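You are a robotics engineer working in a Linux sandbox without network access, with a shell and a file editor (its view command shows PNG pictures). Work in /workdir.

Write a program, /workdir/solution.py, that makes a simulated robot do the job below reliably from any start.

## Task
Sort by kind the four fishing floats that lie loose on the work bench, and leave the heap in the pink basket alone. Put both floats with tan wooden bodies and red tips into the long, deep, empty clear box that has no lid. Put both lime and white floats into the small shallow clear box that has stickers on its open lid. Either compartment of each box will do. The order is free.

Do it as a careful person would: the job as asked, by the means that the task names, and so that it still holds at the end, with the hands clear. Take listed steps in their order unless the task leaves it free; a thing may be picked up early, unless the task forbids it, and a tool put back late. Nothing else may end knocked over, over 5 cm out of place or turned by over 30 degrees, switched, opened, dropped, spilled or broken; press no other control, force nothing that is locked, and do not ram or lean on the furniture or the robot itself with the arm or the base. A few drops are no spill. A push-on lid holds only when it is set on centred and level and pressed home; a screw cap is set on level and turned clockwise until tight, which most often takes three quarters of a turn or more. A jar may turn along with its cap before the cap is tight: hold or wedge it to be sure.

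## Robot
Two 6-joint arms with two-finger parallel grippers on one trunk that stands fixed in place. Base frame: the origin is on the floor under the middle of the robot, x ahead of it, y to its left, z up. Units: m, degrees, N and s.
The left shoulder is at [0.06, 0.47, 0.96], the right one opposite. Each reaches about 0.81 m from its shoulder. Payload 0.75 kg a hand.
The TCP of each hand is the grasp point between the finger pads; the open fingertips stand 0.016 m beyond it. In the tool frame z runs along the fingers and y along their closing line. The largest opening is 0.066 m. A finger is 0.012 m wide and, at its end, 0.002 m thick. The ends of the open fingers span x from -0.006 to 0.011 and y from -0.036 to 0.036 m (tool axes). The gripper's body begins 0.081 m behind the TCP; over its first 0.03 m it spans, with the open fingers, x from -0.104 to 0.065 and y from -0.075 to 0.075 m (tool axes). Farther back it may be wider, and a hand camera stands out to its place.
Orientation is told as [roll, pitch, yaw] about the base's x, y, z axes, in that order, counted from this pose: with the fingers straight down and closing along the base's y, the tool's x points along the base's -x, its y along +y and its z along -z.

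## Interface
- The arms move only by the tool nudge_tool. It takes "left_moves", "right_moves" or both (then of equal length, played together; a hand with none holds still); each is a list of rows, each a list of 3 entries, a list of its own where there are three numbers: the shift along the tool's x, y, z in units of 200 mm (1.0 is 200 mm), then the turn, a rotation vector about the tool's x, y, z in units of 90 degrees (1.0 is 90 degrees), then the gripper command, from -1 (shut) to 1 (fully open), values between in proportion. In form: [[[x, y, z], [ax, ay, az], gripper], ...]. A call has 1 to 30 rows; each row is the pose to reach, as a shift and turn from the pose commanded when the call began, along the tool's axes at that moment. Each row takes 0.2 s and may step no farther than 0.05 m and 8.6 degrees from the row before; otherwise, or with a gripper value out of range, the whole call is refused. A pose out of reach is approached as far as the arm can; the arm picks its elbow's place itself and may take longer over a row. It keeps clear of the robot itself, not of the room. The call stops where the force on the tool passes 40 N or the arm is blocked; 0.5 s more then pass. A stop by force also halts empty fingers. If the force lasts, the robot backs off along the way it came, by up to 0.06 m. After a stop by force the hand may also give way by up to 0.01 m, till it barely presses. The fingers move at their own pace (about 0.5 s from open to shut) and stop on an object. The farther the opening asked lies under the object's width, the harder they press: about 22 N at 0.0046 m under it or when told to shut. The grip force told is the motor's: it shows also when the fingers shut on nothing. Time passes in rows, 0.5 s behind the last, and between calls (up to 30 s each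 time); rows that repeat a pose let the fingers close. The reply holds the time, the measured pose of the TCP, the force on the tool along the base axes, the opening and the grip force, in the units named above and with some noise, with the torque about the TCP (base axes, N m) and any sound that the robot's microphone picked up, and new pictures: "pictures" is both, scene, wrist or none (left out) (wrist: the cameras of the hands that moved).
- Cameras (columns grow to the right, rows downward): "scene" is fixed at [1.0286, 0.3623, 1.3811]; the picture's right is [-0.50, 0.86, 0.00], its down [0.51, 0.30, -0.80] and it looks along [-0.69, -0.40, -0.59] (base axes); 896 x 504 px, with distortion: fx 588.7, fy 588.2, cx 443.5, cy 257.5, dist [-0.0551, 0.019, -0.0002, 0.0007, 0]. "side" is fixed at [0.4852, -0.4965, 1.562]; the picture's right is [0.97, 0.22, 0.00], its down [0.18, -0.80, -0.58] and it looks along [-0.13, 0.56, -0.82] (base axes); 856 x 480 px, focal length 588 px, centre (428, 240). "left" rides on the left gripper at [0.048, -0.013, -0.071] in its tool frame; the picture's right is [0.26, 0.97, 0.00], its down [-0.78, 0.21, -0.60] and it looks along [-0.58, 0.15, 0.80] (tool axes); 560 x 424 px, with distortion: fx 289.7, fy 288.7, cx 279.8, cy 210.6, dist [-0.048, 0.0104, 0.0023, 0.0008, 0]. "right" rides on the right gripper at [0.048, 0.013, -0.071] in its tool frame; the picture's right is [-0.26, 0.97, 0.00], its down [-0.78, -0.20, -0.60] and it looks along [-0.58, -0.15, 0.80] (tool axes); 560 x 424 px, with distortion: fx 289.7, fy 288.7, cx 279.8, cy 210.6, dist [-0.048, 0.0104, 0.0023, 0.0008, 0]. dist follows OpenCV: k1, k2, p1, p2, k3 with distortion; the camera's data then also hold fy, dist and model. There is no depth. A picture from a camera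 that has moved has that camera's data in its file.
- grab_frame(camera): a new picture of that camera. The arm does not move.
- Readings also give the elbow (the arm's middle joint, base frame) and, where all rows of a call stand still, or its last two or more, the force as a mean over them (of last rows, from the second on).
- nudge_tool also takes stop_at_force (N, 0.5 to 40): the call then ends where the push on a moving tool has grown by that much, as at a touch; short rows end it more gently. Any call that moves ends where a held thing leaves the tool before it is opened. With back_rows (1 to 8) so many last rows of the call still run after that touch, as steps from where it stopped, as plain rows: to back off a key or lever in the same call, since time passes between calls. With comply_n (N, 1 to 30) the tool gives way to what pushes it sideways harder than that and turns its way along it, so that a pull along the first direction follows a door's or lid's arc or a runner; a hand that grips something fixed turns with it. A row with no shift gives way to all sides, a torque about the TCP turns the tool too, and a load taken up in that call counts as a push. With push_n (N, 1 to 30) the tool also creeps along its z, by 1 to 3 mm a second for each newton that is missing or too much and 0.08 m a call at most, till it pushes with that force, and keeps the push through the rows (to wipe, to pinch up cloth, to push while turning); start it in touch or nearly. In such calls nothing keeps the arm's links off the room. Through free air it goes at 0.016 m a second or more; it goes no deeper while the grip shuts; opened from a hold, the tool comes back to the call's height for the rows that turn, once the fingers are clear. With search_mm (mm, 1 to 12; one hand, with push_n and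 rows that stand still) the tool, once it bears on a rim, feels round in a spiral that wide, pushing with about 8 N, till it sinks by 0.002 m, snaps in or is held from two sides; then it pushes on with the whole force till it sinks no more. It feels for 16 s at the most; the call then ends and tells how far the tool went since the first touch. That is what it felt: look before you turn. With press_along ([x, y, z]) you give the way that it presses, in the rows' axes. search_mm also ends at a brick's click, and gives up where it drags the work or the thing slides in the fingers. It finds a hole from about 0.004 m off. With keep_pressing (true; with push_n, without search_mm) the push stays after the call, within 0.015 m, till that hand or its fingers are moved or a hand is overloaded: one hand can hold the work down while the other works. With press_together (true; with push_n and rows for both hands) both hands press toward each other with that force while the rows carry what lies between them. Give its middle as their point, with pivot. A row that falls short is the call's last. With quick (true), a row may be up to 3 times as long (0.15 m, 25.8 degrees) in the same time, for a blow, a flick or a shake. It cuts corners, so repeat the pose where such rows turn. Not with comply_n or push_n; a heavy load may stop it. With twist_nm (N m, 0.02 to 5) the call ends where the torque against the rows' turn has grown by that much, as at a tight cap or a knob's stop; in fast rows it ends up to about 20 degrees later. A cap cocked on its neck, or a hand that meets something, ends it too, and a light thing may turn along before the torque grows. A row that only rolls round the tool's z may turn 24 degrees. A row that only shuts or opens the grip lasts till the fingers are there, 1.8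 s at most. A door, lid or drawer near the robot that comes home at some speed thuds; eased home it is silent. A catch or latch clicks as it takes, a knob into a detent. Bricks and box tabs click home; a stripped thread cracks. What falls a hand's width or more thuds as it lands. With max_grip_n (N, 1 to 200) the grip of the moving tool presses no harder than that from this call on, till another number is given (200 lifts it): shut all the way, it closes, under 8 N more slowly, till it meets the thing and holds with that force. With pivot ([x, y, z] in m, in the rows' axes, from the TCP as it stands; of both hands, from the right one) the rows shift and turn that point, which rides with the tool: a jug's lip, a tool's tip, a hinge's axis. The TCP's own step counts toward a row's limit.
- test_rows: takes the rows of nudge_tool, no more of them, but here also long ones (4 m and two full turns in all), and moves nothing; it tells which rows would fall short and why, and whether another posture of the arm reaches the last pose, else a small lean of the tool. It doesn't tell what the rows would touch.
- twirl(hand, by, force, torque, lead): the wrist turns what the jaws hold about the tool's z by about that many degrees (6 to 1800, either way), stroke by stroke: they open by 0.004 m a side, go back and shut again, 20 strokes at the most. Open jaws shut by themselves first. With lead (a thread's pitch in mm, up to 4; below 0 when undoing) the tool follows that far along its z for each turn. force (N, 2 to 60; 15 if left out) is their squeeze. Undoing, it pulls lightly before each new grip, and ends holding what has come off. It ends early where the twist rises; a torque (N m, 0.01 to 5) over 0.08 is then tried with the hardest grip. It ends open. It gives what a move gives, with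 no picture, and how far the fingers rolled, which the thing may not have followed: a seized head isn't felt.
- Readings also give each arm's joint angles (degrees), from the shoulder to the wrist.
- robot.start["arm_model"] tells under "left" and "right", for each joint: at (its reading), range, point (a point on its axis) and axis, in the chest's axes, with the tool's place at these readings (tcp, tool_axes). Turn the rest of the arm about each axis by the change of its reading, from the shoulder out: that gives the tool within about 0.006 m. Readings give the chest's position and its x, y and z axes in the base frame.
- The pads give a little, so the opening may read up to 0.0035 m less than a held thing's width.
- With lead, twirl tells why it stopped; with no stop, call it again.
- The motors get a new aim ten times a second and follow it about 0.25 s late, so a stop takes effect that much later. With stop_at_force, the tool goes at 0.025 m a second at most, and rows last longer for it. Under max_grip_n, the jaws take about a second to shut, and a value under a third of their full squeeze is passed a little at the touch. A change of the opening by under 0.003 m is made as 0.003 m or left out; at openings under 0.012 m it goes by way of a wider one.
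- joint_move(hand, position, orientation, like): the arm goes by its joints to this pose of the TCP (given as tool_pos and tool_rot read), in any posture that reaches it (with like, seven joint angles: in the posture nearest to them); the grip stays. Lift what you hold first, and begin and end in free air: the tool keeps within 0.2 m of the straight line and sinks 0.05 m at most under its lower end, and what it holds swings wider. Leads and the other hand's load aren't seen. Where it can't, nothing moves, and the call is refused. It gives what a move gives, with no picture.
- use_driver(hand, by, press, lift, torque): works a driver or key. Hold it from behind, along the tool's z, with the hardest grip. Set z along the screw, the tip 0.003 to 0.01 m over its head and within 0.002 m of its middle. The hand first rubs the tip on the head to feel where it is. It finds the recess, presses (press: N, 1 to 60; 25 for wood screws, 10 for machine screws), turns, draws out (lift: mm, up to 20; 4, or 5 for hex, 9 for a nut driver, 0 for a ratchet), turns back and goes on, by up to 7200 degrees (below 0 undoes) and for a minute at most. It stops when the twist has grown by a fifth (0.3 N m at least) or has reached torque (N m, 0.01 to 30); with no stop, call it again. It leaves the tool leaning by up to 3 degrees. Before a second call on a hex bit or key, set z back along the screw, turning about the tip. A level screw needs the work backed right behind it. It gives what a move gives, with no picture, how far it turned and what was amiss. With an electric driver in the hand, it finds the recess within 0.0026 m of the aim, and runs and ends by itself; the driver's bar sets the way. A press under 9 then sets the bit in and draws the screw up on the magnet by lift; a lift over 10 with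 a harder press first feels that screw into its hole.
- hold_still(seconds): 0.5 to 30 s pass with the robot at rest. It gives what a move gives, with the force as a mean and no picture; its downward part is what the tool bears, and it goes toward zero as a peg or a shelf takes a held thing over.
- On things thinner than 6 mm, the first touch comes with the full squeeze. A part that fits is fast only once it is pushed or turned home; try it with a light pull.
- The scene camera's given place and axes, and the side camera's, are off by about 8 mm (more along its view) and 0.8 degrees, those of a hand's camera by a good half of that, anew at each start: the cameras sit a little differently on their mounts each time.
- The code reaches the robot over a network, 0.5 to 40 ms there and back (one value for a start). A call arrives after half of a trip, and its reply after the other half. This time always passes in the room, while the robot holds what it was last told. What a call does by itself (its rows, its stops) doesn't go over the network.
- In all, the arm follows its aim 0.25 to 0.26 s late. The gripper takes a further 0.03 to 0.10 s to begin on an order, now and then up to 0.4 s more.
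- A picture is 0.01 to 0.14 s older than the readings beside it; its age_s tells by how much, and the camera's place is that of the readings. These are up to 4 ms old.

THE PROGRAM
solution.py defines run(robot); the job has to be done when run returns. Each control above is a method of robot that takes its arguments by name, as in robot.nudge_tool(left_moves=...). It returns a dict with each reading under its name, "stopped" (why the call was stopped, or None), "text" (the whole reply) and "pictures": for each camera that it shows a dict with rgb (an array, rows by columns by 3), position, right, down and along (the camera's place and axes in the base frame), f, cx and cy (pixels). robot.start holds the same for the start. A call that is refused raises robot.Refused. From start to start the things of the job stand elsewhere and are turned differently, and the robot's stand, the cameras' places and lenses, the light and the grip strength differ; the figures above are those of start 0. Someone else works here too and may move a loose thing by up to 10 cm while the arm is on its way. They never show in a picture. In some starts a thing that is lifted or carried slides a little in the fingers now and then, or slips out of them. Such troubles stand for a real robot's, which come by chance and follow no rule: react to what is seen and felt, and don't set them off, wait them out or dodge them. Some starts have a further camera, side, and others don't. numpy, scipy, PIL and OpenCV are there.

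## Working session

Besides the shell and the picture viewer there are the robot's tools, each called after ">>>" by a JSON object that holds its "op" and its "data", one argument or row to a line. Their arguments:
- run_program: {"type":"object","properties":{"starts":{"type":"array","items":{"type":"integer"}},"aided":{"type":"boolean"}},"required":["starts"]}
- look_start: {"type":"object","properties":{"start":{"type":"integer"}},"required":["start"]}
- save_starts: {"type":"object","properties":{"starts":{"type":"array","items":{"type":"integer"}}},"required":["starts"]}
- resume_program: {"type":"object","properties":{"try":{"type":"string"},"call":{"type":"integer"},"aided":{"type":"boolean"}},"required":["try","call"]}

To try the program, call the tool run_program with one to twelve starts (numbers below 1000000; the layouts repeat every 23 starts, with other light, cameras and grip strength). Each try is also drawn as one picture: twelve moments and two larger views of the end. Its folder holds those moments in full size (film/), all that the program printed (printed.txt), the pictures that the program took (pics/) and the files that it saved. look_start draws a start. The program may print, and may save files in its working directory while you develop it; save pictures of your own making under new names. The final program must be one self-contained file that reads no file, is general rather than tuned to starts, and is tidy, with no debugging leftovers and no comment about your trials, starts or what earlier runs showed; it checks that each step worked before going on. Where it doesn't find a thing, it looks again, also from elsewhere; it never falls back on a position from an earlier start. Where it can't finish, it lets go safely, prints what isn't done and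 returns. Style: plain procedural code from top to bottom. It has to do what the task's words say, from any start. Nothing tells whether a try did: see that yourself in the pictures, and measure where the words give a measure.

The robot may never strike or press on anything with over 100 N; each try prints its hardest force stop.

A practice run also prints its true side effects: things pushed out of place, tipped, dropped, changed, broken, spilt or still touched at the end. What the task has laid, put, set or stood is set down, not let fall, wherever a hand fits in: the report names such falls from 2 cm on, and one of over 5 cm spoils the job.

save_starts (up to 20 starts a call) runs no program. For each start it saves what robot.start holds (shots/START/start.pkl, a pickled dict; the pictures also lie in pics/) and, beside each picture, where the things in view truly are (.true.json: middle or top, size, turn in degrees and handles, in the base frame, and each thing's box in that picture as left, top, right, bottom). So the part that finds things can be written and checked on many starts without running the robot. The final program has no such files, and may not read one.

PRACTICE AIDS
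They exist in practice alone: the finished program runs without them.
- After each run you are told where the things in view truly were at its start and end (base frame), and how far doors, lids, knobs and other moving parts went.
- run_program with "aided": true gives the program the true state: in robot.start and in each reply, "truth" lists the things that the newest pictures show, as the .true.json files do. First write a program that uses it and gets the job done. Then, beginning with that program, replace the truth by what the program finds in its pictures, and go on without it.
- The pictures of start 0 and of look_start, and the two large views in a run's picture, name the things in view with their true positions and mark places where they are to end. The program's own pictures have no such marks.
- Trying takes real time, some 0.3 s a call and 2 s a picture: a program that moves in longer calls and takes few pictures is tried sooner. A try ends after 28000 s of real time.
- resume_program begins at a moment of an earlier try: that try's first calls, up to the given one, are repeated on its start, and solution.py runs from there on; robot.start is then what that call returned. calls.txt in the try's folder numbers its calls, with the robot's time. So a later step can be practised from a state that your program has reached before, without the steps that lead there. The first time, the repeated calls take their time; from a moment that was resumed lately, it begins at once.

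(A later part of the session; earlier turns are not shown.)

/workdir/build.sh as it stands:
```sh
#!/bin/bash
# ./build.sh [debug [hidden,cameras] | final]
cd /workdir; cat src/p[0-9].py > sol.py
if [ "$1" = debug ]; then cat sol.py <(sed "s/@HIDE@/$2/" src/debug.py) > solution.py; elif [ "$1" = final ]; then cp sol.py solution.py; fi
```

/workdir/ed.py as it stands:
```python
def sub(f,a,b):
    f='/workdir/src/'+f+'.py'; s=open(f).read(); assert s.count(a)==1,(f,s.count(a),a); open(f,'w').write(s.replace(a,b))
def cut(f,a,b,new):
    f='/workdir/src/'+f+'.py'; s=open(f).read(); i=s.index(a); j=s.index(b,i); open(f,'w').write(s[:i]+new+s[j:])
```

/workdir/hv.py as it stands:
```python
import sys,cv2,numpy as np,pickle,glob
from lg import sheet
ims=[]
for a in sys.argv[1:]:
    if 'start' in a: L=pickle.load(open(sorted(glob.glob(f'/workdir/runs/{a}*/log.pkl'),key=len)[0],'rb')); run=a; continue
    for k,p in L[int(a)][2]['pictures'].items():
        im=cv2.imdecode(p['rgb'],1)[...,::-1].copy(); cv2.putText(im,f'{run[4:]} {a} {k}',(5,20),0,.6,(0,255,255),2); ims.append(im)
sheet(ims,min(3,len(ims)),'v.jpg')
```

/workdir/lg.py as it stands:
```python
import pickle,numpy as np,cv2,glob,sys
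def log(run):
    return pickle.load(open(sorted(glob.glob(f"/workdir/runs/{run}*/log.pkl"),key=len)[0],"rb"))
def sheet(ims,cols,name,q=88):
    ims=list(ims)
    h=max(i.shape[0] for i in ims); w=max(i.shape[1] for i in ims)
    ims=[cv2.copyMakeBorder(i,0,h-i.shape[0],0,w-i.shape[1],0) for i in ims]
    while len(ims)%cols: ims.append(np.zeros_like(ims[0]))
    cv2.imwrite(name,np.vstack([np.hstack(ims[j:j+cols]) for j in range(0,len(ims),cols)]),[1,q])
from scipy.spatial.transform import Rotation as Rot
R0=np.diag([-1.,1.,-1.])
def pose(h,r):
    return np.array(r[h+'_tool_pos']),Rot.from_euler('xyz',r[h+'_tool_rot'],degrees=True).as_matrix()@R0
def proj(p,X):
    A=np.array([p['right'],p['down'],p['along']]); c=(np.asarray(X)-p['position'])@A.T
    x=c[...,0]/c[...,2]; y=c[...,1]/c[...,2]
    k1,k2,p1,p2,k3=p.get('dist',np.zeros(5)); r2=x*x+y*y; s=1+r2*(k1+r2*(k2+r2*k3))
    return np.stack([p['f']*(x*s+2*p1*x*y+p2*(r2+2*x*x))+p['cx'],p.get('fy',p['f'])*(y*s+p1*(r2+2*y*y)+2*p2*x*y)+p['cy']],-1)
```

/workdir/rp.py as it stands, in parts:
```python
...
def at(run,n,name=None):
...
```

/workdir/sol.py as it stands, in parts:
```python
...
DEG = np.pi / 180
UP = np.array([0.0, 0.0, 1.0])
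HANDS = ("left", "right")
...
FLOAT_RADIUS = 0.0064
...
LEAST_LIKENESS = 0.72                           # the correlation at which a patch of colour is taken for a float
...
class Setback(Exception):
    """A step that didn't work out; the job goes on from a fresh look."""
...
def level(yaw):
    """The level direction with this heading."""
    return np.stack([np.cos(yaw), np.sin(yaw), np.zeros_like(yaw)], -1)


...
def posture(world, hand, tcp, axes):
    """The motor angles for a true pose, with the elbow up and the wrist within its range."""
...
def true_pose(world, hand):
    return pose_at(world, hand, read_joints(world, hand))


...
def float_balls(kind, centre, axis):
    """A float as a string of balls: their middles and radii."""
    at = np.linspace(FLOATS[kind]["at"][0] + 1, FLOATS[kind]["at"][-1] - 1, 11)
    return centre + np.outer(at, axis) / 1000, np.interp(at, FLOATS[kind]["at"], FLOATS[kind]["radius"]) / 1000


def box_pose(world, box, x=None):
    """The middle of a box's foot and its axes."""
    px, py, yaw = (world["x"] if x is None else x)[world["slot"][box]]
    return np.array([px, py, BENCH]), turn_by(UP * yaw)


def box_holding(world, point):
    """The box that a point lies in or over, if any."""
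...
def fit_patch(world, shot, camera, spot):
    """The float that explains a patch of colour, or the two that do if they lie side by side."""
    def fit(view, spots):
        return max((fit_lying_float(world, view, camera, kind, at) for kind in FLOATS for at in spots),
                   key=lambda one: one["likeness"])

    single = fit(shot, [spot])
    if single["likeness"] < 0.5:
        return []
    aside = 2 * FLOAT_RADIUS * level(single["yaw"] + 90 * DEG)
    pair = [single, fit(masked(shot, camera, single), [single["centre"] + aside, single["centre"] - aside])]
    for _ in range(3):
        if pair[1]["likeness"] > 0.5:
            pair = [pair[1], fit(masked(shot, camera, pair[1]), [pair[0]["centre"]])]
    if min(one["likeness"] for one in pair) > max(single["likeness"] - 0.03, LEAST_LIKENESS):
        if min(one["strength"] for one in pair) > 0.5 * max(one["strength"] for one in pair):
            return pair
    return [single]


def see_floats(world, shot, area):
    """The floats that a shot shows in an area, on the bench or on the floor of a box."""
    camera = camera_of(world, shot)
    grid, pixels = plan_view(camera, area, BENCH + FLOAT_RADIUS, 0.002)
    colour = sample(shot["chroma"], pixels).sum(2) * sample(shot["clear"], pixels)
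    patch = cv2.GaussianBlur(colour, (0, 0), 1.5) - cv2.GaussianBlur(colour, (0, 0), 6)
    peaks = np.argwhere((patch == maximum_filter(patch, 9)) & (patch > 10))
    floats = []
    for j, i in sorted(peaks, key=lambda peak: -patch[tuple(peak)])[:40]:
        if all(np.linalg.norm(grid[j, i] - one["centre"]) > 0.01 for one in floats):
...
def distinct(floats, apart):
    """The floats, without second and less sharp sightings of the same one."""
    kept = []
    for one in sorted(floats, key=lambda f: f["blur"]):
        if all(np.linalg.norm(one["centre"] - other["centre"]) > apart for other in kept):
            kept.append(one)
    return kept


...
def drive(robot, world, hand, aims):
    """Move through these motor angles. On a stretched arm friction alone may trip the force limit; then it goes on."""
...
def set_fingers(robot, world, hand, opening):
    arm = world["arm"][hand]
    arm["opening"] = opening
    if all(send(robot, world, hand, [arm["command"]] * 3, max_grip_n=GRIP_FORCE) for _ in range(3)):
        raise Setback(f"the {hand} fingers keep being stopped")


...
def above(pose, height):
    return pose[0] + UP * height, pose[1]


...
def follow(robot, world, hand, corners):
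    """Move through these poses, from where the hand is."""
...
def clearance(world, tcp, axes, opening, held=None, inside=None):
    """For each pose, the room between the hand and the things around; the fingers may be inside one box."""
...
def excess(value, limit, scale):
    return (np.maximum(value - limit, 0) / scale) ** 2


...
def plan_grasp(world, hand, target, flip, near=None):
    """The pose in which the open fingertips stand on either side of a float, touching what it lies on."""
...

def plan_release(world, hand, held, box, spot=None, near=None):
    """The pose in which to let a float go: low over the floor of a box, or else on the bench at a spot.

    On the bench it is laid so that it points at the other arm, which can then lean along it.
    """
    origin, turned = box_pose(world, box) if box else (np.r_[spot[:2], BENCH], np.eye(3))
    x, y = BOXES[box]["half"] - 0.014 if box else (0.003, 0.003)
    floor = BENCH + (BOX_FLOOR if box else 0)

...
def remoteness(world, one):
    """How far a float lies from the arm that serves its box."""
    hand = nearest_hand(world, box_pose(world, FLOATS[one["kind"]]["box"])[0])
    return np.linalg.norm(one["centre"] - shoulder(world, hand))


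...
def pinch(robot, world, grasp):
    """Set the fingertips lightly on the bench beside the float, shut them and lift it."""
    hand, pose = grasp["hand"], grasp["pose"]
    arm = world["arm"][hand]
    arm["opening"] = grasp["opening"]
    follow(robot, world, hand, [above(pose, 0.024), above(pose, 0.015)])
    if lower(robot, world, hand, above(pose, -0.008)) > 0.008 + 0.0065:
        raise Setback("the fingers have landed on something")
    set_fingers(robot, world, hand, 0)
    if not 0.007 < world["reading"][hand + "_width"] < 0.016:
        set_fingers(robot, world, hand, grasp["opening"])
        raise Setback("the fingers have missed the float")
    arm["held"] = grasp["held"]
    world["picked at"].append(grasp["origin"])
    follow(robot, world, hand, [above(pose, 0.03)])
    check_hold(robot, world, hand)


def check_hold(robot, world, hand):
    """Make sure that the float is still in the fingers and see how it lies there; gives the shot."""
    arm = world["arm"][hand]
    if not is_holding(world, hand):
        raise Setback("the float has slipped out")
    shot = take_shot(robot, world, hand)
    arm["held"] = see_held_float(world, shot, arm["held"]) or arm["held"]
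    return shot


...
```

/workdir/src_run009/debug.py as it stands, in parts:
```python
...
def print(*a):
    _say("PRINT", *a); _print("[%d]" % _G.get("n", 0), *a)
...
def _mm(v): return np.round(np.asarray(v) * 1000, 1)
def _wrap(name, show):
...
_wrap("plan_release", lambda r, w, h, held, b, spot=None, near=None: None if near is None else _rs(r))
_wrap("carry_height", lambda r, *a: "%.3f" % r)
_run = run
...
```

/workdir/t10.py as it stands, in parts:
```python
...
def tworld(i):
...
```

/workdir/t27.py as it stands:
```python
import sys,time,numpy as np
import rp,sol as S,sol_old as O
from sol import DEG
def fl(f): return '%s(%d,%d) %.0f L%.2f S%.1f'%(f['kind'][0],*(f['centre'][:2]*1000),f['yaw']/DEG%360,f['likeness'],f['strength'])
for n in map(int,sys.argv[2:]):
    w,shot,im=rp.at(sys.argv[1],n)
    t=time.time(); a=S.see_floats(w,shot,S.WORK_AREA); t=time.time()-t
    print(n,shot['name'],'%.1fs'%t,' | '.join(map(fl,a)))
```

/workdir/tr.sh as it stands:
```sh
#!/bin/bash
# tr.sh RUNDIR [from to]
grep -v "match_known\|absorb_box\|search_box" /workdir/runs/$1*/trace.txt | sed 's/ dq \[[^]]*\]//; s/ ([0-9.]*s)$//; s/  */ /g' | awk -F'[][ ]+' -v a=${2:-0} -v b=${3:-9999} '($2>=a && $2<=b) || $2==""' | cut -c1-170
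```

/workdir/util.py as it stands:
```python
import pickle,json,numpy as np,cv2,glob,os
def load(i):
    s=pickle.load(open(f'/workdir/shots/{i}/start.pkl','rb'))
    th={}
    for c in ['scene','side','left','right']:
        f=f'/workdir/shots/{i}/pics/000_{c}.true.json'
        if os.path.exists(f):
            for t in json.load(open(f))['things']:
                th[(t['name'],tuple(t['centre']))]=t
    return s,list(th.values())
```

```bash
cd /workdir && ./build.sh && export OMP_NUM_THREADS=1 && python t27.py 010_start13 58; python t27.py 010_start19 97; python t27.py 011_start12 $(grep -n "see_floats" runs/011_start12*/trace.txt | head -3 | sed 's/.*\[ *\([0-9]*\) .*\] see.*/\1/' | sort -u); ./tr.sh 011_start20 20 110 | head -120
```

```text
58 left 1.1s w(569,225) 36 L0.94 S0.9 | w(550,147) 357 L0.93 S0.8 | l(437,44) 65 L0.91 S0.8
97 side 1.7s l(417,105) 323 L0.87 S0.6 | w(659,100) 328 L0.79 S0.2 | w(641,79) 142 L0.76 S0.3 | l(369,53) 63 L0.79 S0.5
21 right 1.7s l(355,25) 41 L0.85 S0.6
23 right 1.9s l(276,-12) 222 L0.96 S0.7 | l(360,-5) 43 L0.90 S0.6 | w(529,192) 89 L0.84 S0.5 | w(590,208) 340 L0.83 S0.5
[ 20 49.0] drive right n27 at [ 492. -234. 929.] err [ 0.1 -0.4 -0.9] F [-19.5, -10.6, -4.1] w 0.0659
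[ 21 49.0] calibrate_mount True [-1.8 -3.4 7.1 0. 0.1 0.4]
[ 21 49.0] calibrate right [-0.6 -0.1 -0. 1.6 -0.4 -1.5 -2.5 0.6 0.3 -1.9 -3.2 7. 0.1 0.2 0.4]
[ 21 49.0] see_floats scene wooden [544.7 215.3 766.4] 226 L0.86 S0.6 | lime [434.2 64.1 766.4] 41 L0.91 S0.8 | wooden [507.6 217.4 766.4] 221 L0.85 S0.6 | lime [402. -21
[ 21 49.0] see_floats side wooden [503.8 213.8 766.4] 223 L0.90 S0.8 | wooden [541.5 212.2 766.4] 228 L0.90 S0.8
[ 21 49.0] plan_transfer left g 0.8 [-1. -2. -1. 29.] r 5.5 deep [ -6. -2. 34. -60. -16. 1.] fall 10
[ 22 59.1] drive right n15 at [ 312. -401. 1000.] err [ 1.6 -0.7 0.2] F [14.4, 5.1, 1.8] w 0.0659
[ 23 63.5] drive left n18 at [469. 189. 908.] err [0.1 0.3 2.4] F [-15.7, 11.3, -1.5] w 0.0659
[ 24 63.5] see_floats left wooden [503.3 215.1 766.4] 220 L0.93 S0.8 | wooden [540.8 213.2 766.4] 226 L0.94 S0.9
[ 24 63.5] plan_grasp left g 0.9 [-0. -2. -1. 29.]
[ 25 66.8] drive left n11 at [506. 217. 816.] err [ 0.3 -0.7 1.6] F [2.4, -1.4, 6.0] w 0.0291
[ 26 66.8] see_floats left wooden [502.4 215.3 766.4] 219 L0.91 S0.9
[ 26 66.8] plan_grasp left g 0.8 [-0. -2. -1. 29.]
[ 27 69.0] drive left n5 at [507. 217. 793.] err [ 1.4 -1.1 1.6] F [3.2, -3.1, 5.5] w 0.0291
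[ 28 70.0] drive left n1 at [507. 218. 786.] err [1.5 0.1 0.8] F [2.0, -2.2, 4.8] w 0.0291
[ 29 71.0] drive left n1 at [506. 219. 780.] err [0.8 0.6 0.1] F [1.8, -0.4, 6.2] w 0.0291
[ 30 71.9] drive left n1 at [506. 218. 777.] err [0.9 0.4 0.6] F [2.3, -1.7, 6.1] w 0.0288
[ 31 72.9] drive left n1 at [506. 218. 777.] err [1.1 0.3 3.1] F [0.3, -1.5, 10.2] w 0.0285
[ 32 73.8] drive left n1 at [506. 218. 777.] err [1.2 0.1 5.5] F [-2.2, 1.1, 12.2] w 0.0282
[ 33 75.0] lower short 8.4
[ 34 81.0] set_fingers left 0.000 -> 0.0243 11.2N z 777.0
[ 35 83.2] set_fingers left 0.029 -> 0.0288 0.2N z 777.0
[ 35 83.2] PRINT setback: the fingers have missed the float
[ 36 85.9] drive left n10 at [505. 219. 870.] err [-0.5 -0.5 -0.3] F [0.2, -0.6, -8.5] w 0.0288
[ 37 87.3] set_fingers left 0.066 -> 0.0659 0.1N z 870.4
[ 38 91.3] drive left n16 at [ 329. 420. 1000.] err [-1.1 0.3 -0.3] F [14.0, -2.0, 0.7] w 0.0659
[ 40 91.3] see_floats scene wooden [543.5 214.5 766.4] 226 L0.85 S0.6 | lime [433.7 63. 766.4] 41 L0.91 S0.8 | wooden [506.7 216.6 766.4] 220 L0.85 S0.6 | lime [401.7 -22
[ 40 91.3] see_floats side wooden [503.8 213.6 766.4] 223 L0.90 S0.8 | wooden [541.6 212.1 766.4] 228 L0.90 S0.8
[ 40 91.3] plan_transfer left g 1.2 [ 0. 2. 1. 28.] r 5.8 deep [ -8. -1. 34. -54. -16. 1.] fall 11
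[ 41 101.7] drive left n19 at [518. 182. 907.] err [-0.7 0.5 0.3] F [-21.3, 12.9, -2.1] w 0.0659
[ 42 101.7] see_floats left wooden [540.7 213.4 766.4] 226 L0.93 S0.9 | wooden [503.2 215.3 766.4] 219 L0.92 S0.8
[ 42 101.7] plan_grasp left g 1.4 [-0. 2. 1. 28.]
[ 43 105.5] drive left n11 at [543. 216. 814.] err [-0.8 0.1 -0.2] F [-5.4, 2.8, 3.3] w 0.0269
[ 44 105.5] see_floats left wooden [539.7 213. 766.4] 225 L0.91 S0.9 | wooden [503.5 215.5 766.4] 219 L0.90 S0.8
[ 44 105.5] plan_grasp left g 1.8 [ 0. 3. 1. 28.]
[ 45 107.6] drive left n5 at [544. 215. 794.] err [ 0.9 -0.2 1.8] F [4.0, -2.8, 5.0] w 0.0269
[ 46 108.6] drive left n1 at [543. 216. 788.] err [-0.4 0.3 2.7] F [2.7, -3.3, 5.1] w 0.0269
[ 47 109.5] drive left n1 at [543. 216. 782.] err [-0. 0.3 1.9] F [2.1, -2.2, 4.1] w 0.0269
[ 48 110.5] drive left n1 at [542. 216. 778.] err [-0.8 0.8 1.8] F [-10.6, 5.4, 6.1] w 0.0266
[ 49 111.5] drive left n1 at [542. 216. 778.] err [-0.6 0.7 4.2] F [-11.6, 5.9, 7.7] w 0.0262
[ 50 112.6] lower short 9.6
[ 51 114.6] TRUTH wooden float [0.54, 0.214, 0.766] -137.0 4
[ 51 114.6] set_fingers left 0.000 -> 0.0115 12.2N z 778.7
[ 52 116.1] TRUTH wooden float [0.54, 0.214, 0.793] -137.0 4
[ 52 116.1] drive left n4 at [543. 216. 805.] err [ 0.1 -0. -1.8] F [1.1, 0.4, -8.6] w 0.0115
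[ 53 116.1] see_held_float (array([ 4. , -0. , 10.5]), array([1. , 0. , 0.03])) -> (array([5.4, 0. , 7.8]), array([ 1. , 0.02, -0.08]), np.float64(0.86))
[ 53 116.1] plan_release r 5.6 deep [ -5. -1. 33. -57. -15. 1.] fall 9
[ 53 116.1] carry_height 0.865
[ 54 121.8] TRUTH wooden float [0.592, 0.039, 0.853] 136.0 30
[ 55 122.8] TRUTH wooden float [0.594, 0.033, 0.853] 133.0 31
[ 55 122.8] drive left n25 at [594. 34. 866.] err [-0.8 -0.5 1.1] F [-20.3, 16.2, 1.7] w 0.0115
[ 56 122.8] see_held_float (array([5.4, 0. , 7.8]), array([ 1. , 0.02, -0.08])) -> (array([5.4, 0. , 9. ]), array([ 1. , 0. , -0.06]), np.float64(0.85))
[ 56 122.8] plan_release r 5.4 deep [ -5. -2. 34. -58. -15. 2.] fall 10
[ 56 122.8] carry_height 0.865
[ 57 125.3] TRUTH wooden float [0.593, 0.034, 0.848] 132.0 32
[ 57 125.3] drive left n4 at [592. 35. 860.] err [-1.1 0.4 2.8] F [3.2, -3.0, 5.0] w 0.0115
[ 58 126.2] TRUTH wooden float [0.593, 0.034, 0.84] 132.0 32
[ 58 126.2] drive left n1 at [592. 35. 851.] err [-1. 0.6 3.3] F [2.1, -3.1, 5.8] w 0.0115
[ 59 127.2] TRUTH wooden float [0.593, 0.034, 0.829] 132.0 32
[ 59 127.2] drive left n1 at [592. 35. 841.] err [-1.5 0.9 1.9] F [3.3, -2.7, 6.0] w 0.0115
[ 60 128.2] TRUTH wooden float [0.592, 0.035, 0.819] 132.0 32
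[ 60 128.2] drive left n1 at [591. 36. 831.] err [-1.8 1.4 1. ] F [-2.3, 1.0, 4.6] w 0.0115
[ 61 129.1] TRUTH wooden float [0.593, 0.035, 0.809] 132.0 32
[ 61 129.1] drive left n1 at [592. 36. 821.] err [-1.4 1.3 -0.4] F [-3.1, 2.1, 5.0] w 0.0115
[ 62 130.1] TRUTH wooden float [0.594, 0.035, 0.8] 133.0 32
[ 62 130.1] drive left n1 at [593. 36. 812.] err [-0.5 1.8 -0.5] F [-4.2, 2.9, 5.5] w 0.0115
[ 63 131.1] TRUTH wooden float [0.594, 0.035, 0.792] 133.0 32
[ 63 131.1] drive left n1 at [593. 36. 804.] err [-0.3 1.7 -1.3] F [-4.9, 3.9, 5.1] w 0.0115
[ 64 132.0] TRUTH wooden float [0.593, 0.036, 0.784] 133.0 32
[ 64 132.0] drive left n1 at [592. 37. 796.] err [-1.3 2.4 -4.7] F [-18.5, 13.4, 6.2] w 0.0115
[ 65 133.0] TRUTH wooden float [0.593, 0.036, 0.783] 133.0 32
[ 65 133.0] drive left n1 at [592. 37. 794.] err [-1. 2.2 -3. ] F [-15.7, 10.7, 5.0] w 0.0115
[ 66 133.9] TRUTH wooden float [0.593, 0.036, 0.779] 133.0 32
[ 66 133.9] drive left n1 at [592. 37. 791.] err [-1.1 2.4 -3.9] F [-14.3, 10.7, 5.0] w 0.0115
[ 67 134.9] TRUTH wooden float [0.593, 0.036, 0.778] 133.0 31
[ 67 134.9] drive left n1 at [592. 37. 789.] err [-1. 2.3 -3. ] F [-16.4, 11.9, 5.2] w 0.0115
[ 68 135.9] TRUTH wooden float [0.594, 0.035, 0.778] 133.0 32
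[ 68 135.9] drive left n1 at [593. 36. 789.] err [-0.4 1.6 -0.6] F [-9.8, 6.8, 5.4] w 0.0115
[ 68 135.9] lower short -0.4
[ 69 137.6] TRUTH wooden float [0.595, 0.034, 0.769] 133.0 4
[ 69 137.6] set_fingers left 0.021 -> 0.0214 0.2N z 789.1
[ 70 140.2] drive left n9 at [593. 37. 868.] err [-0. 1.2 -2.2] F [2.0, -0.7, -8.5] w 0.0214
[ 71 141.8] set_fingers left 0.066 -> 0.0656 0.1N z 868.9
[ 72 144.7] drive left n9 at [523. 152. 942.] err [-0.5 -0.5 -1.7] F [15.7, -10.8, -2.4] w 0.0656
[ 73 144.7] see_floats left wooden [596.3 34.2 769.4] 133 L0.92 S0.9
[ 73 144.7] PRINT a wooden float is set down in the deep box
[ 74 149.3] drive left n17 at [ 329. 418. 1000.] err [-1.4 -2.1 0.4] F [12.5, -2.6, 1.2] w 0.0656
[ 76 149.3] see_floats scene wooden [595.7 33.3 769.4] 134 L0.89 S0.6 | lime [434. 62.9 766.4] 41 L0.91 S0.8 | wooden [507.2 216.6 766.4] 220 L0.85 S0.6 | lime [401.8 -23
[ 76 149.3] see_floats side wooden [504.1 213.7 766.4] 223 L0.90 S0.8
[ 76 149.3] plan_transfer right g 4.2 [-30. -0. 14. 34.] r 2.0 shallow [-64. 18. 2. -35. 17. 3.] fall 5
[ 78 164.0] drive right n30 at [405. -22. 912.] err [-2.1 -0.2 0.5] F [-14.1, -23.1, -3.8] w 0.0659
[ 79 164.0] see_floats right lime [401.2 -25.5 766.4] 220 L0.96 S0.9 | lime [433.5 63.2 766.4] 41 L0.95 S0.9
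[ 79 164.0] plan_grasp right g 3.7 [-28. 0. 14. 34.]
[ 80 167.8] drive right n11 at [394. -26. 814.] err [-0.4 0.8 0.7] F [2.7, 2.9, 5.9] w 0.0339
[ 81 167.8] see_floats right lime [400.5 -24.7 766.4] 222 L0.96 S1.1
[ 81 167.8] plan_grasp right g 4.1 [-30. -0. 14. 34.]
[ 82 170.0] drive right n5 at [393. -25. 790.] err [-0.8 1. -0.5] F [1.3, 1.9, 5.5] w 0.0339
[ 83 170.9] drive right n1 at [393. -25. 785.] err [-0.8 1.3 1.1] F [3.2, 4.3, 6.1] w 0.0339
[ 84 171.9] drive right n1 at [394. -25. 780.] err [-0.7 1.2 0.8] F [3.1, 5.8, 6.4] w 0.0339
[ 85 172.9] drive right n1 at [394. -25. 778.] err [-0.5 1.4 2.7] F [1.9, 3.8, 7.8] w 0.0342
[ 86 173.8] drive right n1 at [394. -24. 778.] err [-0.5 1.5 5.2] F [1.7, 1.9, 10.4] w 0.0342
[ 87 175.0] lower short 10.5
[ 88 177.7] TRUTH large lime float [0.397, -0.024, 0.767] -171.0 4
[ 88 177.7] set_fingers right 0.000 -> 0.0118 12.8N z 778.4
[ 89 179.3] TRUTH labelled sorting box [0.5, -0.139, 0.778] 10.0 4
[ 89 179.3] TRUTH large lime float [0.397, -0.026, 0.794] -170.0 4
[ 89 179.3] drive right n4 at [394. -26. 806.] err [-0.1 -0.3 0. ] F [2.4, 4.6, -8.9] w 0.0118
[ 90 179.3] see_held_float (array([ 4. , -0. , 10.7]), array([-0.97, 0. , -0.24])) -> (array([7.9, 0. , 9.5]), array([-0.95, -0. , -0.3 ]), np.float64(0.89))
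[ 90 179.3] plan_release r 3.0 shallow [-69. 16. 2. -37. 18. 3.] fall 7
[ 90 179.3] carry_height 0.825
[ 91 185.0] TRUTH labelled sorting box [0.511, -0.151, 0.775] 9.0 0
[ 91 185.0] TRUTH large lime float [0.426, -0.093, 0.812] 83.0 24
[ 92 190.0] TRUTH large lime float [0.462, -0.131, 0.814] -31.0 9
[ 92 190.0] drive right n44 at [ 469. -135. 825.] err [ 0.2 -1.4 -0.1] F [-19.9, -13.3, 0.8] w 0.0118
[ 93 190.0] see_held_float (array([7.9, 0. , 9.5]), array([-0.95, -0. , -0.3 ])) -> (array([10.2, 0. , 10. ]), array([-0.96, -0.01, -0.29]), np.float64(0.94))
[ 94 190.0] plan_release r 3.4 shallow [-73. 15. 4. -39. 19. 3.] fall 7
[ 94 190.0] carry_height 0.825
[ 95 193.4] TRUTH large lime float [0.475, -0.142, 0.814] -37.0 10
[ 95 193.4] drive right n3 at [ 481. -146. 826.] err [ 0.3 -1.5 0.6] F [21.9, 14.0, -4.7] w 0.0118
[ 96 193.4] see_held_float (array([10.2, 0. , 10. ]), array([-0.96, -0.01, -0.29])) -> (array([ 9.7, 0. , 10.9]), array([-0.95, -0.05, -0.32]), np.float64(0.94))
```

```bash
cd /workdir && export OMP_NUM_THREADS=1 && cat > t29.py <<'E'
import sys,time,numpy as np
import rp,sol as S,lg,pickle
from sol import DEG
def fl(f): return '%s(%.0f,%.0f) %.0f L%.2f S%.2f'%(f['kind'][0],*(f['centre'][:2]*1000),f['yaw']/DEG%360,f['likeness'],f['strength'])
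import glob
def tryit(run,n,seeds=6):
    for seed in range(seeds):
        w,shot,im=rp.at(run,n); w['rng']=np.random.default_rng(seed)
        orig=S.fit_patch
        def fp(*a):
            r=orig(*a)
            if len(r)==2: print('   pair',*map(fl,r))
            return r
        S.fit_patch=fp
        a=S.see_floats(w,shot,S.WORK_AREA); S.fit_patch=orig
        print(run,n,shot['name'],' | '.join(map(fl,a)))
tryit('010_start13',58); tryit('010_start19',97)
E
python t29.py; ls runs | tail -30; grep -n "FALSE" -r *.txt *.log 2>/dev/null | head
```

```text
010_start13 58 left w(569,226) 36 L0.94 S0.90 | w(551,147) 356 L0.93 S0.82 | l(437,45) 65 L0.91 S0.78
010_start13 58 left w(569,225) 36 L0.94 S0.90 | w(551,147) 357 L0.93 S0.82 | l(437,45) 65 L0.91 S0.78
010_start13 58 left w(569,226) 36 L0.94 S0.90 | w(551,147) 356 L0.93 S0.82 | l(437,45) 64 L0.91 S0.78
010_start13 58 left w(569,225) 36 L0.94 S0.90 | w(551,147) 357 L0.93 S0.82 | l(437,45) 64 L0.91 S0.78
010_start13 58 left w(569,225) 36 L0.94 S0.90 | w(551,147) 357 L0.93 S0.82 | l(437,45) 65 L0.91 S0.78
010_start13 58 left w(569,225) 36 L0.94 S0.90 | w(551,147) 356 L0.93 S0.82 | l(437,45) 64 L0.91 S0.78
   pair w(657,97) 328 L0.79 S0.17 w(639,77) 142 L0.76 S0.25
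010_start19 97 side l(417,105) 323 L0.87 S0.64 | w(659,101) 328 L0.79 S0.17 | w(641,80) 142 L0.76 S0.25 | l(370,54) 62 L0.79 S0.51
   pair w(657,97) 328 L0.79 S0.17 w(639,77) 142 L0.76 S0.25
010_start19 97 side l(417,105) 323 L0.87 S0.64 | w(659,101) 328 L0.79 S0.17 | w(641,80) 142 L0.76 S0.25 | l(370,54) 63 L0.79 S0.51
   pair w(657,97) 328 L0.79 S0.17 w(640,77) 143 L0.76 S0.25
010_start19 97 side l(417,105) 325 L0.87 S0.64 | w(659,101) 328 L0.79 S0.17 | w(642,80) 143 L0.76 S0.25 | l(370,54) 63 L0.79 S0.51
   pair w(657,97) 328 L0.79 S0.17 w(639,77) 142 L0.76 S0.25
010_start19 97 side l(417,105) 323 L0.87 S0.64 | w(659,101) 328 L0.79 S0.17 | w(641,80) 142 L0.76 S0.25 | l(370,54) 63 L0.79 S0.51
   pair w(657,97) 328 L0.79 S0.17 w(640,77) 143 L0.76 S0.25
010_start19 97 side l(417,105) 324 L0.87 S0.64 | w(659,101) 328 L0.79 S0.17 | w(642,80) 143 L0.76 S0.25 | l(370,54) 63 L0.79 S0.51
   pair w(657,97) 328 L0.79 S0.17 w(640,77) 142 L0.76 S0.25
   pair l(421,116) 218 L0.77 S0.46 l(417,104) 327 L0.81 S0.60
010_start19 97 side l(417,105) 324 L0.87 S0.64 | w(659,101) 328 L0.79 S0.17 | w(642,80) 142 L0.76 S0.25 | l(370,54) 64 L0.79 S0.51 | l(421,116) 218 L0.77 S0.46
003_start0
004_start0
005_start0
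006_start0
007_start0
008_start1
008_start2
008_start3
009_start10
009_start11
009_start4
009_start5
009_start6
009_start7
009_start8
009_start9
010_start13
010_start15
010_start17
010_start19
010_start21
010_start22
011_start12
011_start14
011_start16
011_start18
011_start20
011_start30
011_start32
011_start33
o1.txt:1:010_start13 58 left FALSE ['l(445,56) 221 L0.74 S0.5'] [[573, 226], [555, 148], [444, 48], [509, -174]]
o1.txt:3:010_start19 97 side FALSE ['l(421,116) 219 L0.77 S0.5'] [[643, 88], [661, 107], [422, 109], [372, 58]]
```

```bash
cd /workdir && export OMP_NUM_THREADS=1 && python - <<'E'
from ed import *
sub('p1','''def box_pose(world, box, x=None):''','''def gap_between(one, other):
    """The room between two lying floats; negative if they would have to pass through each other."""
    (a, a_sizes), (b, b_sizes) = (float_balls(f["kind"], f["centre"], level(f["yaw"])) for f in (one, other))
    return (np.linalg.norm(a[:, None] - b, axis=2) - a_sizes[:, None] - b_sizes).min()


def box_pose(world, box, x=None):''')
sub('p2','''    if min(one["likeness"] for one in pair) > max(single["likeness"] - 0.03, LEAST_LIKENESS):
        if min(one["strength"] for one in pair) > 0.5 * max(one["strength"] for one in pair):
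            return pair
    return [single]''','''    if min(one["likeness"] for one in pair) > max(single["likeness"] - 0.03, LEAST_LIKENESS):
        weaker, stronger = sorted(one["strength"] for one in pair)
        if weaker > 0.5 * stronger and gap_between(*pair) > -0.004:
            return pair
    return [single]''')
sub('p2','''        if all(np.linalg.norm(one["centre"] - other["centre"]) > apart for other in kept):
            kept.append(one)''','''        if all(np.linalg.norm(one["centre"] - other["centre"]) > apart and gap_between(one, other) > -0.005
               for other in kept):
            kept.append(one)''')
E
./build.sh; python t29.py; cat o1.txt | cut -c1-200; (python t28.py 010_start13 010_start19 011_start12 011_start30 > o1.txt 2>&1 &) ; ./tr.sh 011_start20 125 175 | grep -v TRUTH | head -40
```

```text
010_start13 58 left w(569,226) 36 L0.94 S0.90 | w(551,147) 356 L0.93 S0.82 | l(437,45) 65 L0.91 S0.78
010_start13 58 left w(569,225) 36 L0.94 S0.90 | w(551,147) 357 L0.93 S0.82 | l(437,45) 65 L0.91 S0.78
010_start13 58 left w(569,226) 36 L0.94 S0.90 | w(551,147) 356 L0.93 S0.82 | l(437,45) 64 L0.91 S0.78
010_start13 58 left w(569,225) 36 L0.94 S0.90 | w(551,147) 357 L0.93 S0.82 | l(437,45) 64 L0.91 S0.78
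010_start13 58 left w(569,225) 36 L0.94 S0.90 | w(551,147) 357 L0.93 S0.82 | l(437,45) 65 L0.91 S0.78
010_start13 58 left w(569,225) 36 L0.94 S0.90 | w(551,147) 356 L0.93 S0.82 | l(437,45) 64 L0.91 S0.78
   pair w(657,97) 328 L0.79 S0.17 w(639,77) 142 L0.76 S0.25
010_start19 97 side l(417,105) 323 L0.87 S0.64 | w(659,101) 328 L0.79 S0.17 | w(641,80) 142 L0.76 S0.25 | l(370,54) 62 L0.79 S0.51
   pair w(657,97) 328 L0.79 S0.17 w(639,77) 142 L0.76 S0.25
010_start19 97 side l(417,105) 323 L0.87 S0.64 | w(659,101) 328 L0.79 S0.17 | w(641,80) 142 L0.76 S0.25 | l(370,54) 63 L0.79 S0.51
   pair w(657,97) 328 L0.79 S0.17 w(640,77) 143 L0.76 S0.25
010_start19 97 side l(417,105) 325 L0.87 S0.64 | w(659,101) 328 L0.79 S0.17 | w(642,80) 143 L0.76 S0.25 | l(370,54) 63 L0.79 S0.51
   pair w(657,97) 328 L0.79 S0.17 w(639,77) 142 L0.76 S0.25
010_start19 97 side l(417,105) 323 L0.87 S0.64 | w(659,101) 328 L0.79 S0.17 | w(641,80) 142 L0.76 S0.25 | l(370,54) 63 L0.79 S0.51
   pair w(657,97) 328 L0.79 S0.17 w(640,77) 143 L0.76 S0.25
010_start19 97 side l(417,105) 324 L0.87 S0.64 | w(659,101) 328 L0.79 S0.17 | w(642,80) 143 L0.76 S0.25 | l(370,54) 63 L0.79 S0.51
   pair w(657,97) 328 L0.79 S0.17 w(640,77) 142 L0.76 S0.25
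010_start19 97 side l(417,105) 324 L0.87 S0.64 | w(659,101) 328 L0.79 S0.17 | w(642,80) 142 L0.76 S0.25 | l(370,54) 64 L0.79 S0.51
010_start13 58 left FALSE ['l(445,56) 221 L0.74 S0.5'] [[573, 226], [555, 148], [444, 48], [509, -174]]
010_start13 134 MISS wooden float [0.584, 0.025, 0.769]
010_start19 97 side FALSE ['l(421,116) 219 L0.77 S0.5'] [[643, 88], [661, 107], [422, 109], [372, 58]]
010_start22 131 MISS wooden float [0.577, 0.011, 0.769]
{('sol_old', True): [512, 278, 0, 1], ('sol', True): [512, 284, 1, 1], ('sol_old', False): [252, 240, 0, 2], ('sol', False): [252, 239, 1, 2]}
[125 245.2] drive right n4 at [433. 61. 807.] err [-1.5 -1.6 -1.1] F [-0.9, -2.7, -9.8] w 0.0122
[126 245.2] see_held_float (array([ 4. , -0. , 11.3]), array([-0.9 , -0. , 0.44])) -> (array([ 5.5, 0. , 11.9]), array([-0.93, -0.07, 0.35]), np.float64(0.8))
[126 245.2] plan_release r 1.9 shallow [ 6. 10. 7. 29. -4. 3.] fall 4
[126 245.2] carry_height 0.830
[128 252.4] drive right n28 at [ 546. -150. 831.] err [ 0.7 -0.8 0.7] F [-26.9, -15.0, 1.0] w 0.0122
[129 252.4] see_held_float (array([ 5.5, 0. , 11.9]), array([-0.93, -0.07, 0.35])) -> (array([ 7.7, 0. , 11.6]), array([-0.95, -0.08, 0.31]), np.float64(0.82))
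[129 252.4] plan_release r 1.7 shallow [ 9. 9. 8. 29. -5. 3.] fall 3
[129 252.4] carry_height 0.825
[130 254.5] drive right n4 at [ 547. -149. 822.] err [ 1.1 -0.8 -0.2] F [7.3, 3.4, 5.6] w 0.0122
[131 255.4] drive right n1 at [ 547. -149. 815.] err [ 0.9 -0.9 1.9] F [5.6, 3.5, 5.8] w 0.0122
[132 256.4] drive right n1 at [ 547. -149. 804.] err [ 0.4 -1.1 -0.9] F [-1.9, -1.0, 4.6] w 0.0122
[133 257.4] drive right n1 at [ 548. -148. 800.] err [ 1.8 -0.5 1.5] F [6.0, 4.0, 5.6] w 0.0122
[134 258.3] drive right n1 at [ 547. -148. 796.] err [ 0.7 -0.1 0.8] F [6.8, 2.8, 4.7] w 0.0122
[135 259.3] drive right n1 at [ 546. -148. 794.] err [ 0.3 -0.3 1.8] F [5.8, 4.3, 5.2] w 0.0122
[136 260.3] drive right n1 at [ 546. -149. 789.] err [-0.4 -0.6 -0.4] F [-6.5, -4.7, 5.1] w 0.0122
[137 261.2] drive right n1 at [ 545. -149. 786.] err [-1.1 -1.2 -0.9] F [-9.7, -6.7, 5.1] w 0.0122
[138 262.2] drive right n1 at [ 546. -149. 786.] err [-0.2 -0.6 0.4] F [-1.2, -0.8, 5.2] w 0.0122
[138 262.2] lower short 0.4
[139 264.0] set_fingers right 0.021 -> 0.0211 0.0N z 785.9
[140 266.5] drive right n9 at [ 543. -149. 869.] err [-2.4 -0.5 -1.4] F [-2.9, -2.7, -9.3] w 0.0211
[141 268.1] set_fingers right 0.066 -> 0.0659 0.0N z 872.7
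[142 270.5] drive right n8 at [ 439. -202. 960.] err [ 0.6 -0.2 0.5] F [18.1, 11.9, 0.4] w 0.0659
[143 270.5] see_floats right lime [ 475.9 -136.9 769.4] 326 L0.94 S1.0 | lime [ 539.7 -151.8 769.4] 46 L0.91 S0.9 | wooden [597.5 36.2 769.4] 132 L0.85 S0.2
[143 270.5] PRINT a lime float is set down in the shallow box
[144 274.7] drive right n13 at [ 311. -400. 999.] err [ 0.9 -0.2 -1.2] F [13.5, 5.6, 2.2] w 0.0659
[146 274.7] see_floats scene wooden [595.2 33.7 769.4] 135 L0.89 S0.6 | wooden [505.5 216.5 766.4] 220 L0.85 S0.6 | lime [ 537.5 -153.1 769.4] 45 L0.89 S0.8 | lime [ 473.
[146 274.7] see_floats side wooden [503.7 213.9 766.4] 222 L0.90 S0.8 | lime [ 541.2 -160.7 769.4] 41 L0.93 S0.8
[146 274.7] plan_transfer left g 0.2 [ 1. -0. 1. 32.] r 6.9 deep [-11. 10. 35. -35. -16. 3.] fall 12
[148 288.4] drive left n26 at [532. 239. 908.] err [0.5 0.1 1.1] F [-19.8, 9.1, -2.6] w 0.0656
[149 288.4] see_floats left wooden [503.1 213.8 766.4] 221 L0.91 S0.8
[149 288.4] plan_grasp left g 0.2 [ 1. -0. 1. 32.]
[150 291.7] drive left n11 at [500. 210. 815.] err [-0. -1.3 1.1] F [2.3, -1.6, 5.6] w 0.0307
[151 291.7] see_floats left wooden [504.1 213.3 766.4] 220 L0.90 S0.9
[151 291.7] plan_grasp left g 0.2 [ 1. -0. 1. 32.]
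[152 293.7] drive left n5 at [499. 210. 790.] err [-2. -0.7 -1.4] F [-9.0, 5.8, 4.6] w 0.0307
[153 294.7] drive left n1 at [499. 210. 783.] err [-1.9 -0.8 -1.3] F [-11.7, 6.9, 4.4] w 0.0307
[154 295.7] drive left n1 at [500. 209. 779.] err [-1. -1.2 -0.2] F [-7.6, 4.8, 4.3] w 0.0307
[155 296.6] drive left n1 at [500. 209. 777.] err [-0.5 -1.5 1.1] F [-4.8, 2.4, 6.1] w 0.0307
[156 297.6] drive left n1 at [501. 209. 777.] err [-0. -1.8 3.5] F [-1.9, 1.0, 8.6] w 0.0304
[157 298.5] drive left n1 at [501. 208. 777.] err [ 0.4 -2.2 5.9] F [3.5, -1.3, 10.7] w 0.0314
```

```bash
cd /workdir && export OMP_NUM_THREADS=1 && python hv.py 011_start20 26 81 90
```

```text
(no output)
```

View /workdir/v.jpg

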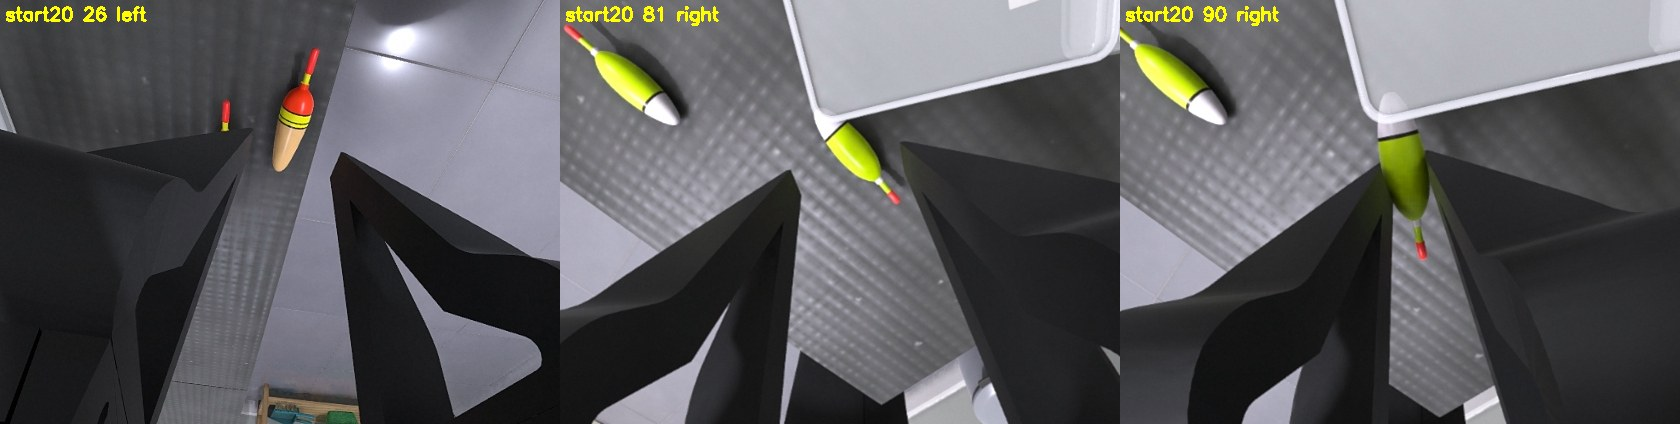

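```bash
cd /workdir && export OMP_NUM_THREADS=1 && python - <<'E'
from ed import *
sub('p4','''def plan_release(world, hand, held, box, spot=None, near=None):''','''def plan_sidestep(world, grasp):
    """The level shift that draws a pinched float out from under a lid before it is lifted; mostly none."""
    steps = np.vstack([np.zeros(3)] + [far * level(np.arange(16) * np.pi / 8) for far in (0.007, 0.013, 0.02, 0.028)])
    tcp, axes = grasp["pose"][0] + steps, np.broadcast_to(grasp["pose"][1], (len(steps), 3, 3))
    opening, inside = np.full(len(steps), 2 * FLOAT_RADIUS), box_holding(world, grasp["origin"])
    room = np.min([clearance(world, tcp + UP * up, axes, opening, grasp["held"], inside) for up in (0.003, 0.02)], 0)
    return steps[np.argmin(excess(-room, -0.006, 0.002) + excess(np.linalg.norm(steps, axis=1), 0, 0.012))]


def plan_release(world, hand, held, box, spot=None, near=None):''')
cut('p5','''    set_fingers(robot, world, hand, 0)
    if not 0.007 <''','''def check_hold''','''    for _ in range(3):
        set_fingers(robot, world, hand, 0)
        if world["reading"][hand + "_width"] < 0.016:
            break
        set_fingers(robot, world, hand, grasp["opening"])       # a fingertip has caught, as on the bench's edge
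        drive(robot, world, hand, [posture(world, hand, *above(true_pose(world, hand), 0.002))])
    if not 0.007 < world["reading"][hand + "_width"] < 0.016:
        set_fingers(robot, world, hand, grasp["opening"])
        raise Setback("the fingers have missed the float")
    arm["held"] = grasp["held"]
    world["picked at"].append(grasp["origin"])
    step = plan_sidestep(world, grasp)
    aside = pose[0] + step, pose[1]
    follow(robot, world, hand, ([above(pose, 0.004), above(aside, 0.004)] if step.any() else []) + [above(aside, 0.03)])
    check_hold(robot, world, hand)


''')
s=open('src/debug.py').read()
s=s.replace('_wrap("carry_height"','_wrap("plan_sidestep", lambda r, *a: "%s" % _mm(r) if r.any() else None)\n_wrap("carry_height"')
open('src/debug.py','w').write(s)
E
./build.sh debug; cat o1.txt; cat t10.py
```

```text
010_start13 134 MISS wooden float [0.584, 0.025, 0.769]
import sys,time
from util import load
from sol import *
NAMES={'deep':'deep sorting box','shallow':'labelled sorting box'}
def tworld(i):
    s,th=load(i); w=new_world(s)
    for b in BOXES:
        t=[t for t in th if t['name']==NAMES[b]][0]; forget(w,b,np.r_[t['centre'][:2],t['yaw']*DEG]); w['found'].add(b)
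    F=[]
    for t in th:
        if 'float' in t['name']:
            k='lime' if 'lime' in t['name'] else 'wooden'
            c=np.r_[t['centre'][:2],BENCH+FLOAT_RADIUS]-(0.004*level(t['yaw']*DEG) if k=='lime' else 0)
            F.append(dict(kind=k,centre=c,yaw=t['yaw']*DEG))
    return w,F,th
def elbow(w,h,p):
    r=max(wrist_distance(w,h,*p),wrist_distance(w,h,np.r_[p[0][:2],TRAVEL_HEIGHT],p[1])); return 11.3+2*np.degrees(np.arccos(min(1,r/.606)))
if __name__=='__main__':
  for i in range(int(sys.argv[1]),int(sys.argv[2])):
    w,F,th=tworld(i); out=[]
    F.sort(key=lambda f:remoteness(w,f))
    for k,f in enumerate(F):
        w['floats']=F[k+1:]
        g,r=plan_transfer(w,f); w['picked at'].append(f['centre'])
        tcp,axes=r['pose']; room=clearance(w,tcp[None],axes[None],np.array([LETTING_GO]),g['held'],r['box'])[0]
        out.append('%s%s g%.0f e%.0f r%4.1f%s e%.0f l%.0f rm%.0f f%.0f'%(f['kind'][0],g['hand'][0].upper(),g['cost'],elbow(w,g['hand'],g['pose']),r['cost'],' ' if r['box'] else 'H',elbow(w,g['hand'],r['pose']),np.degrees(np.arccos(-axes[2,2])),room*1e3,r['fall']*1e3))
    print('%2d'%i,' | '.join(out),flush=True)
```

```bash
cd /workdir && export OMP_NUM_THREADS=1 && cat > t30.py <<'E'
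from t10 import *
for i in range(23):
    w,F,th=tworld(i); out=[]
    F.sort(key=lambda f:remoteness(w,f))
    for k,f in enumerate(F):
        w['floats']=F[k+1:]
        gs=sorted((plan_grasp(w,h,f,fl) for h in HANDS for fl in (0,np.pi)),key=lambda g:g['cost'])
        g=dict(gs[0],origin=f['centre']); s=plan_sidestep(w,g)
        out.append('%s%s g%.0f %s'%(f['kind'][0],g['hand'][0],g['cost'],(s[:2]*1e3).round() if s.any() else ''))
    print(i,' | '.join(out),flush=True)
E
python t30.py; cat o1.txt
```

```text
0 lr g0  | lr g0  | wl g0  | wl g1 
1 wl g0  | ll g0  | lr g0  | wl g1 
2 lr g0  | wl g0  | wl g0  | ll g0 
3 ll g0  | wl g0  | lr g0  | wl g4 
4 wl g0  | ll g0  | wl g3  | ll g3 
5 lr g0  | wl g0  | lr g0  | wl g7 
6 lr g0  | wl g0  | wl g0  | ll g0 
7 wl g0  | wl g0  | ll g0  | ll g2 
8 lr g0  | wl g0  | wl g1  | ll g0 
9 lr g0  | wl g0  | wl g0  | ll g2 
10 ll g0  | wl g0  | wl g1  | ll g1 
11 wl g0  | ll g0  | wl g2  | ll g0 
12 lr g0  | wl g0  | lr g0  | wl g0 
13 ll g0  | wl g0  | wl g1  | ll g0 
14 wl g0  | ll g0  | wl g1  | ll g0 
15 wl g0  | lr g0  | wl g0  | lr g0 
16 lr g0  | wl g0  | ll g0  | wl g2 
17 lr g0  | wl g4  | ll g0  | wl g3 
18 wl g0  | lr g0  | wl g1  | lr g0 
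19 wl g0  | wl g0  | ll g0  | ll g0 
20 wl g1  | wl g0  | lr g4 [-13.   0.] | ll g0 
21 lr g0  | wl g0  | wl g1  | ll g1 
22 ll g0  | wl g0  | wl g3  | ll g0 
010_start13 134 MISS wooden float [0.584, 0.025, 0.769]
{('sol_old', True): [316, 161, 0, 5], ('sol', True): [316, 172, 0, 0], ('sol_old', False): [168, 164, 0, 2], ('sol', False): [168, 164, 0, 2]}
```

```bash
cd /workdir && ./build.sh debug && python -c "import ast;ast.parse(open('solution.py').read())" && grep -c "plan_sidestep" solution.py
```

```text
3
```

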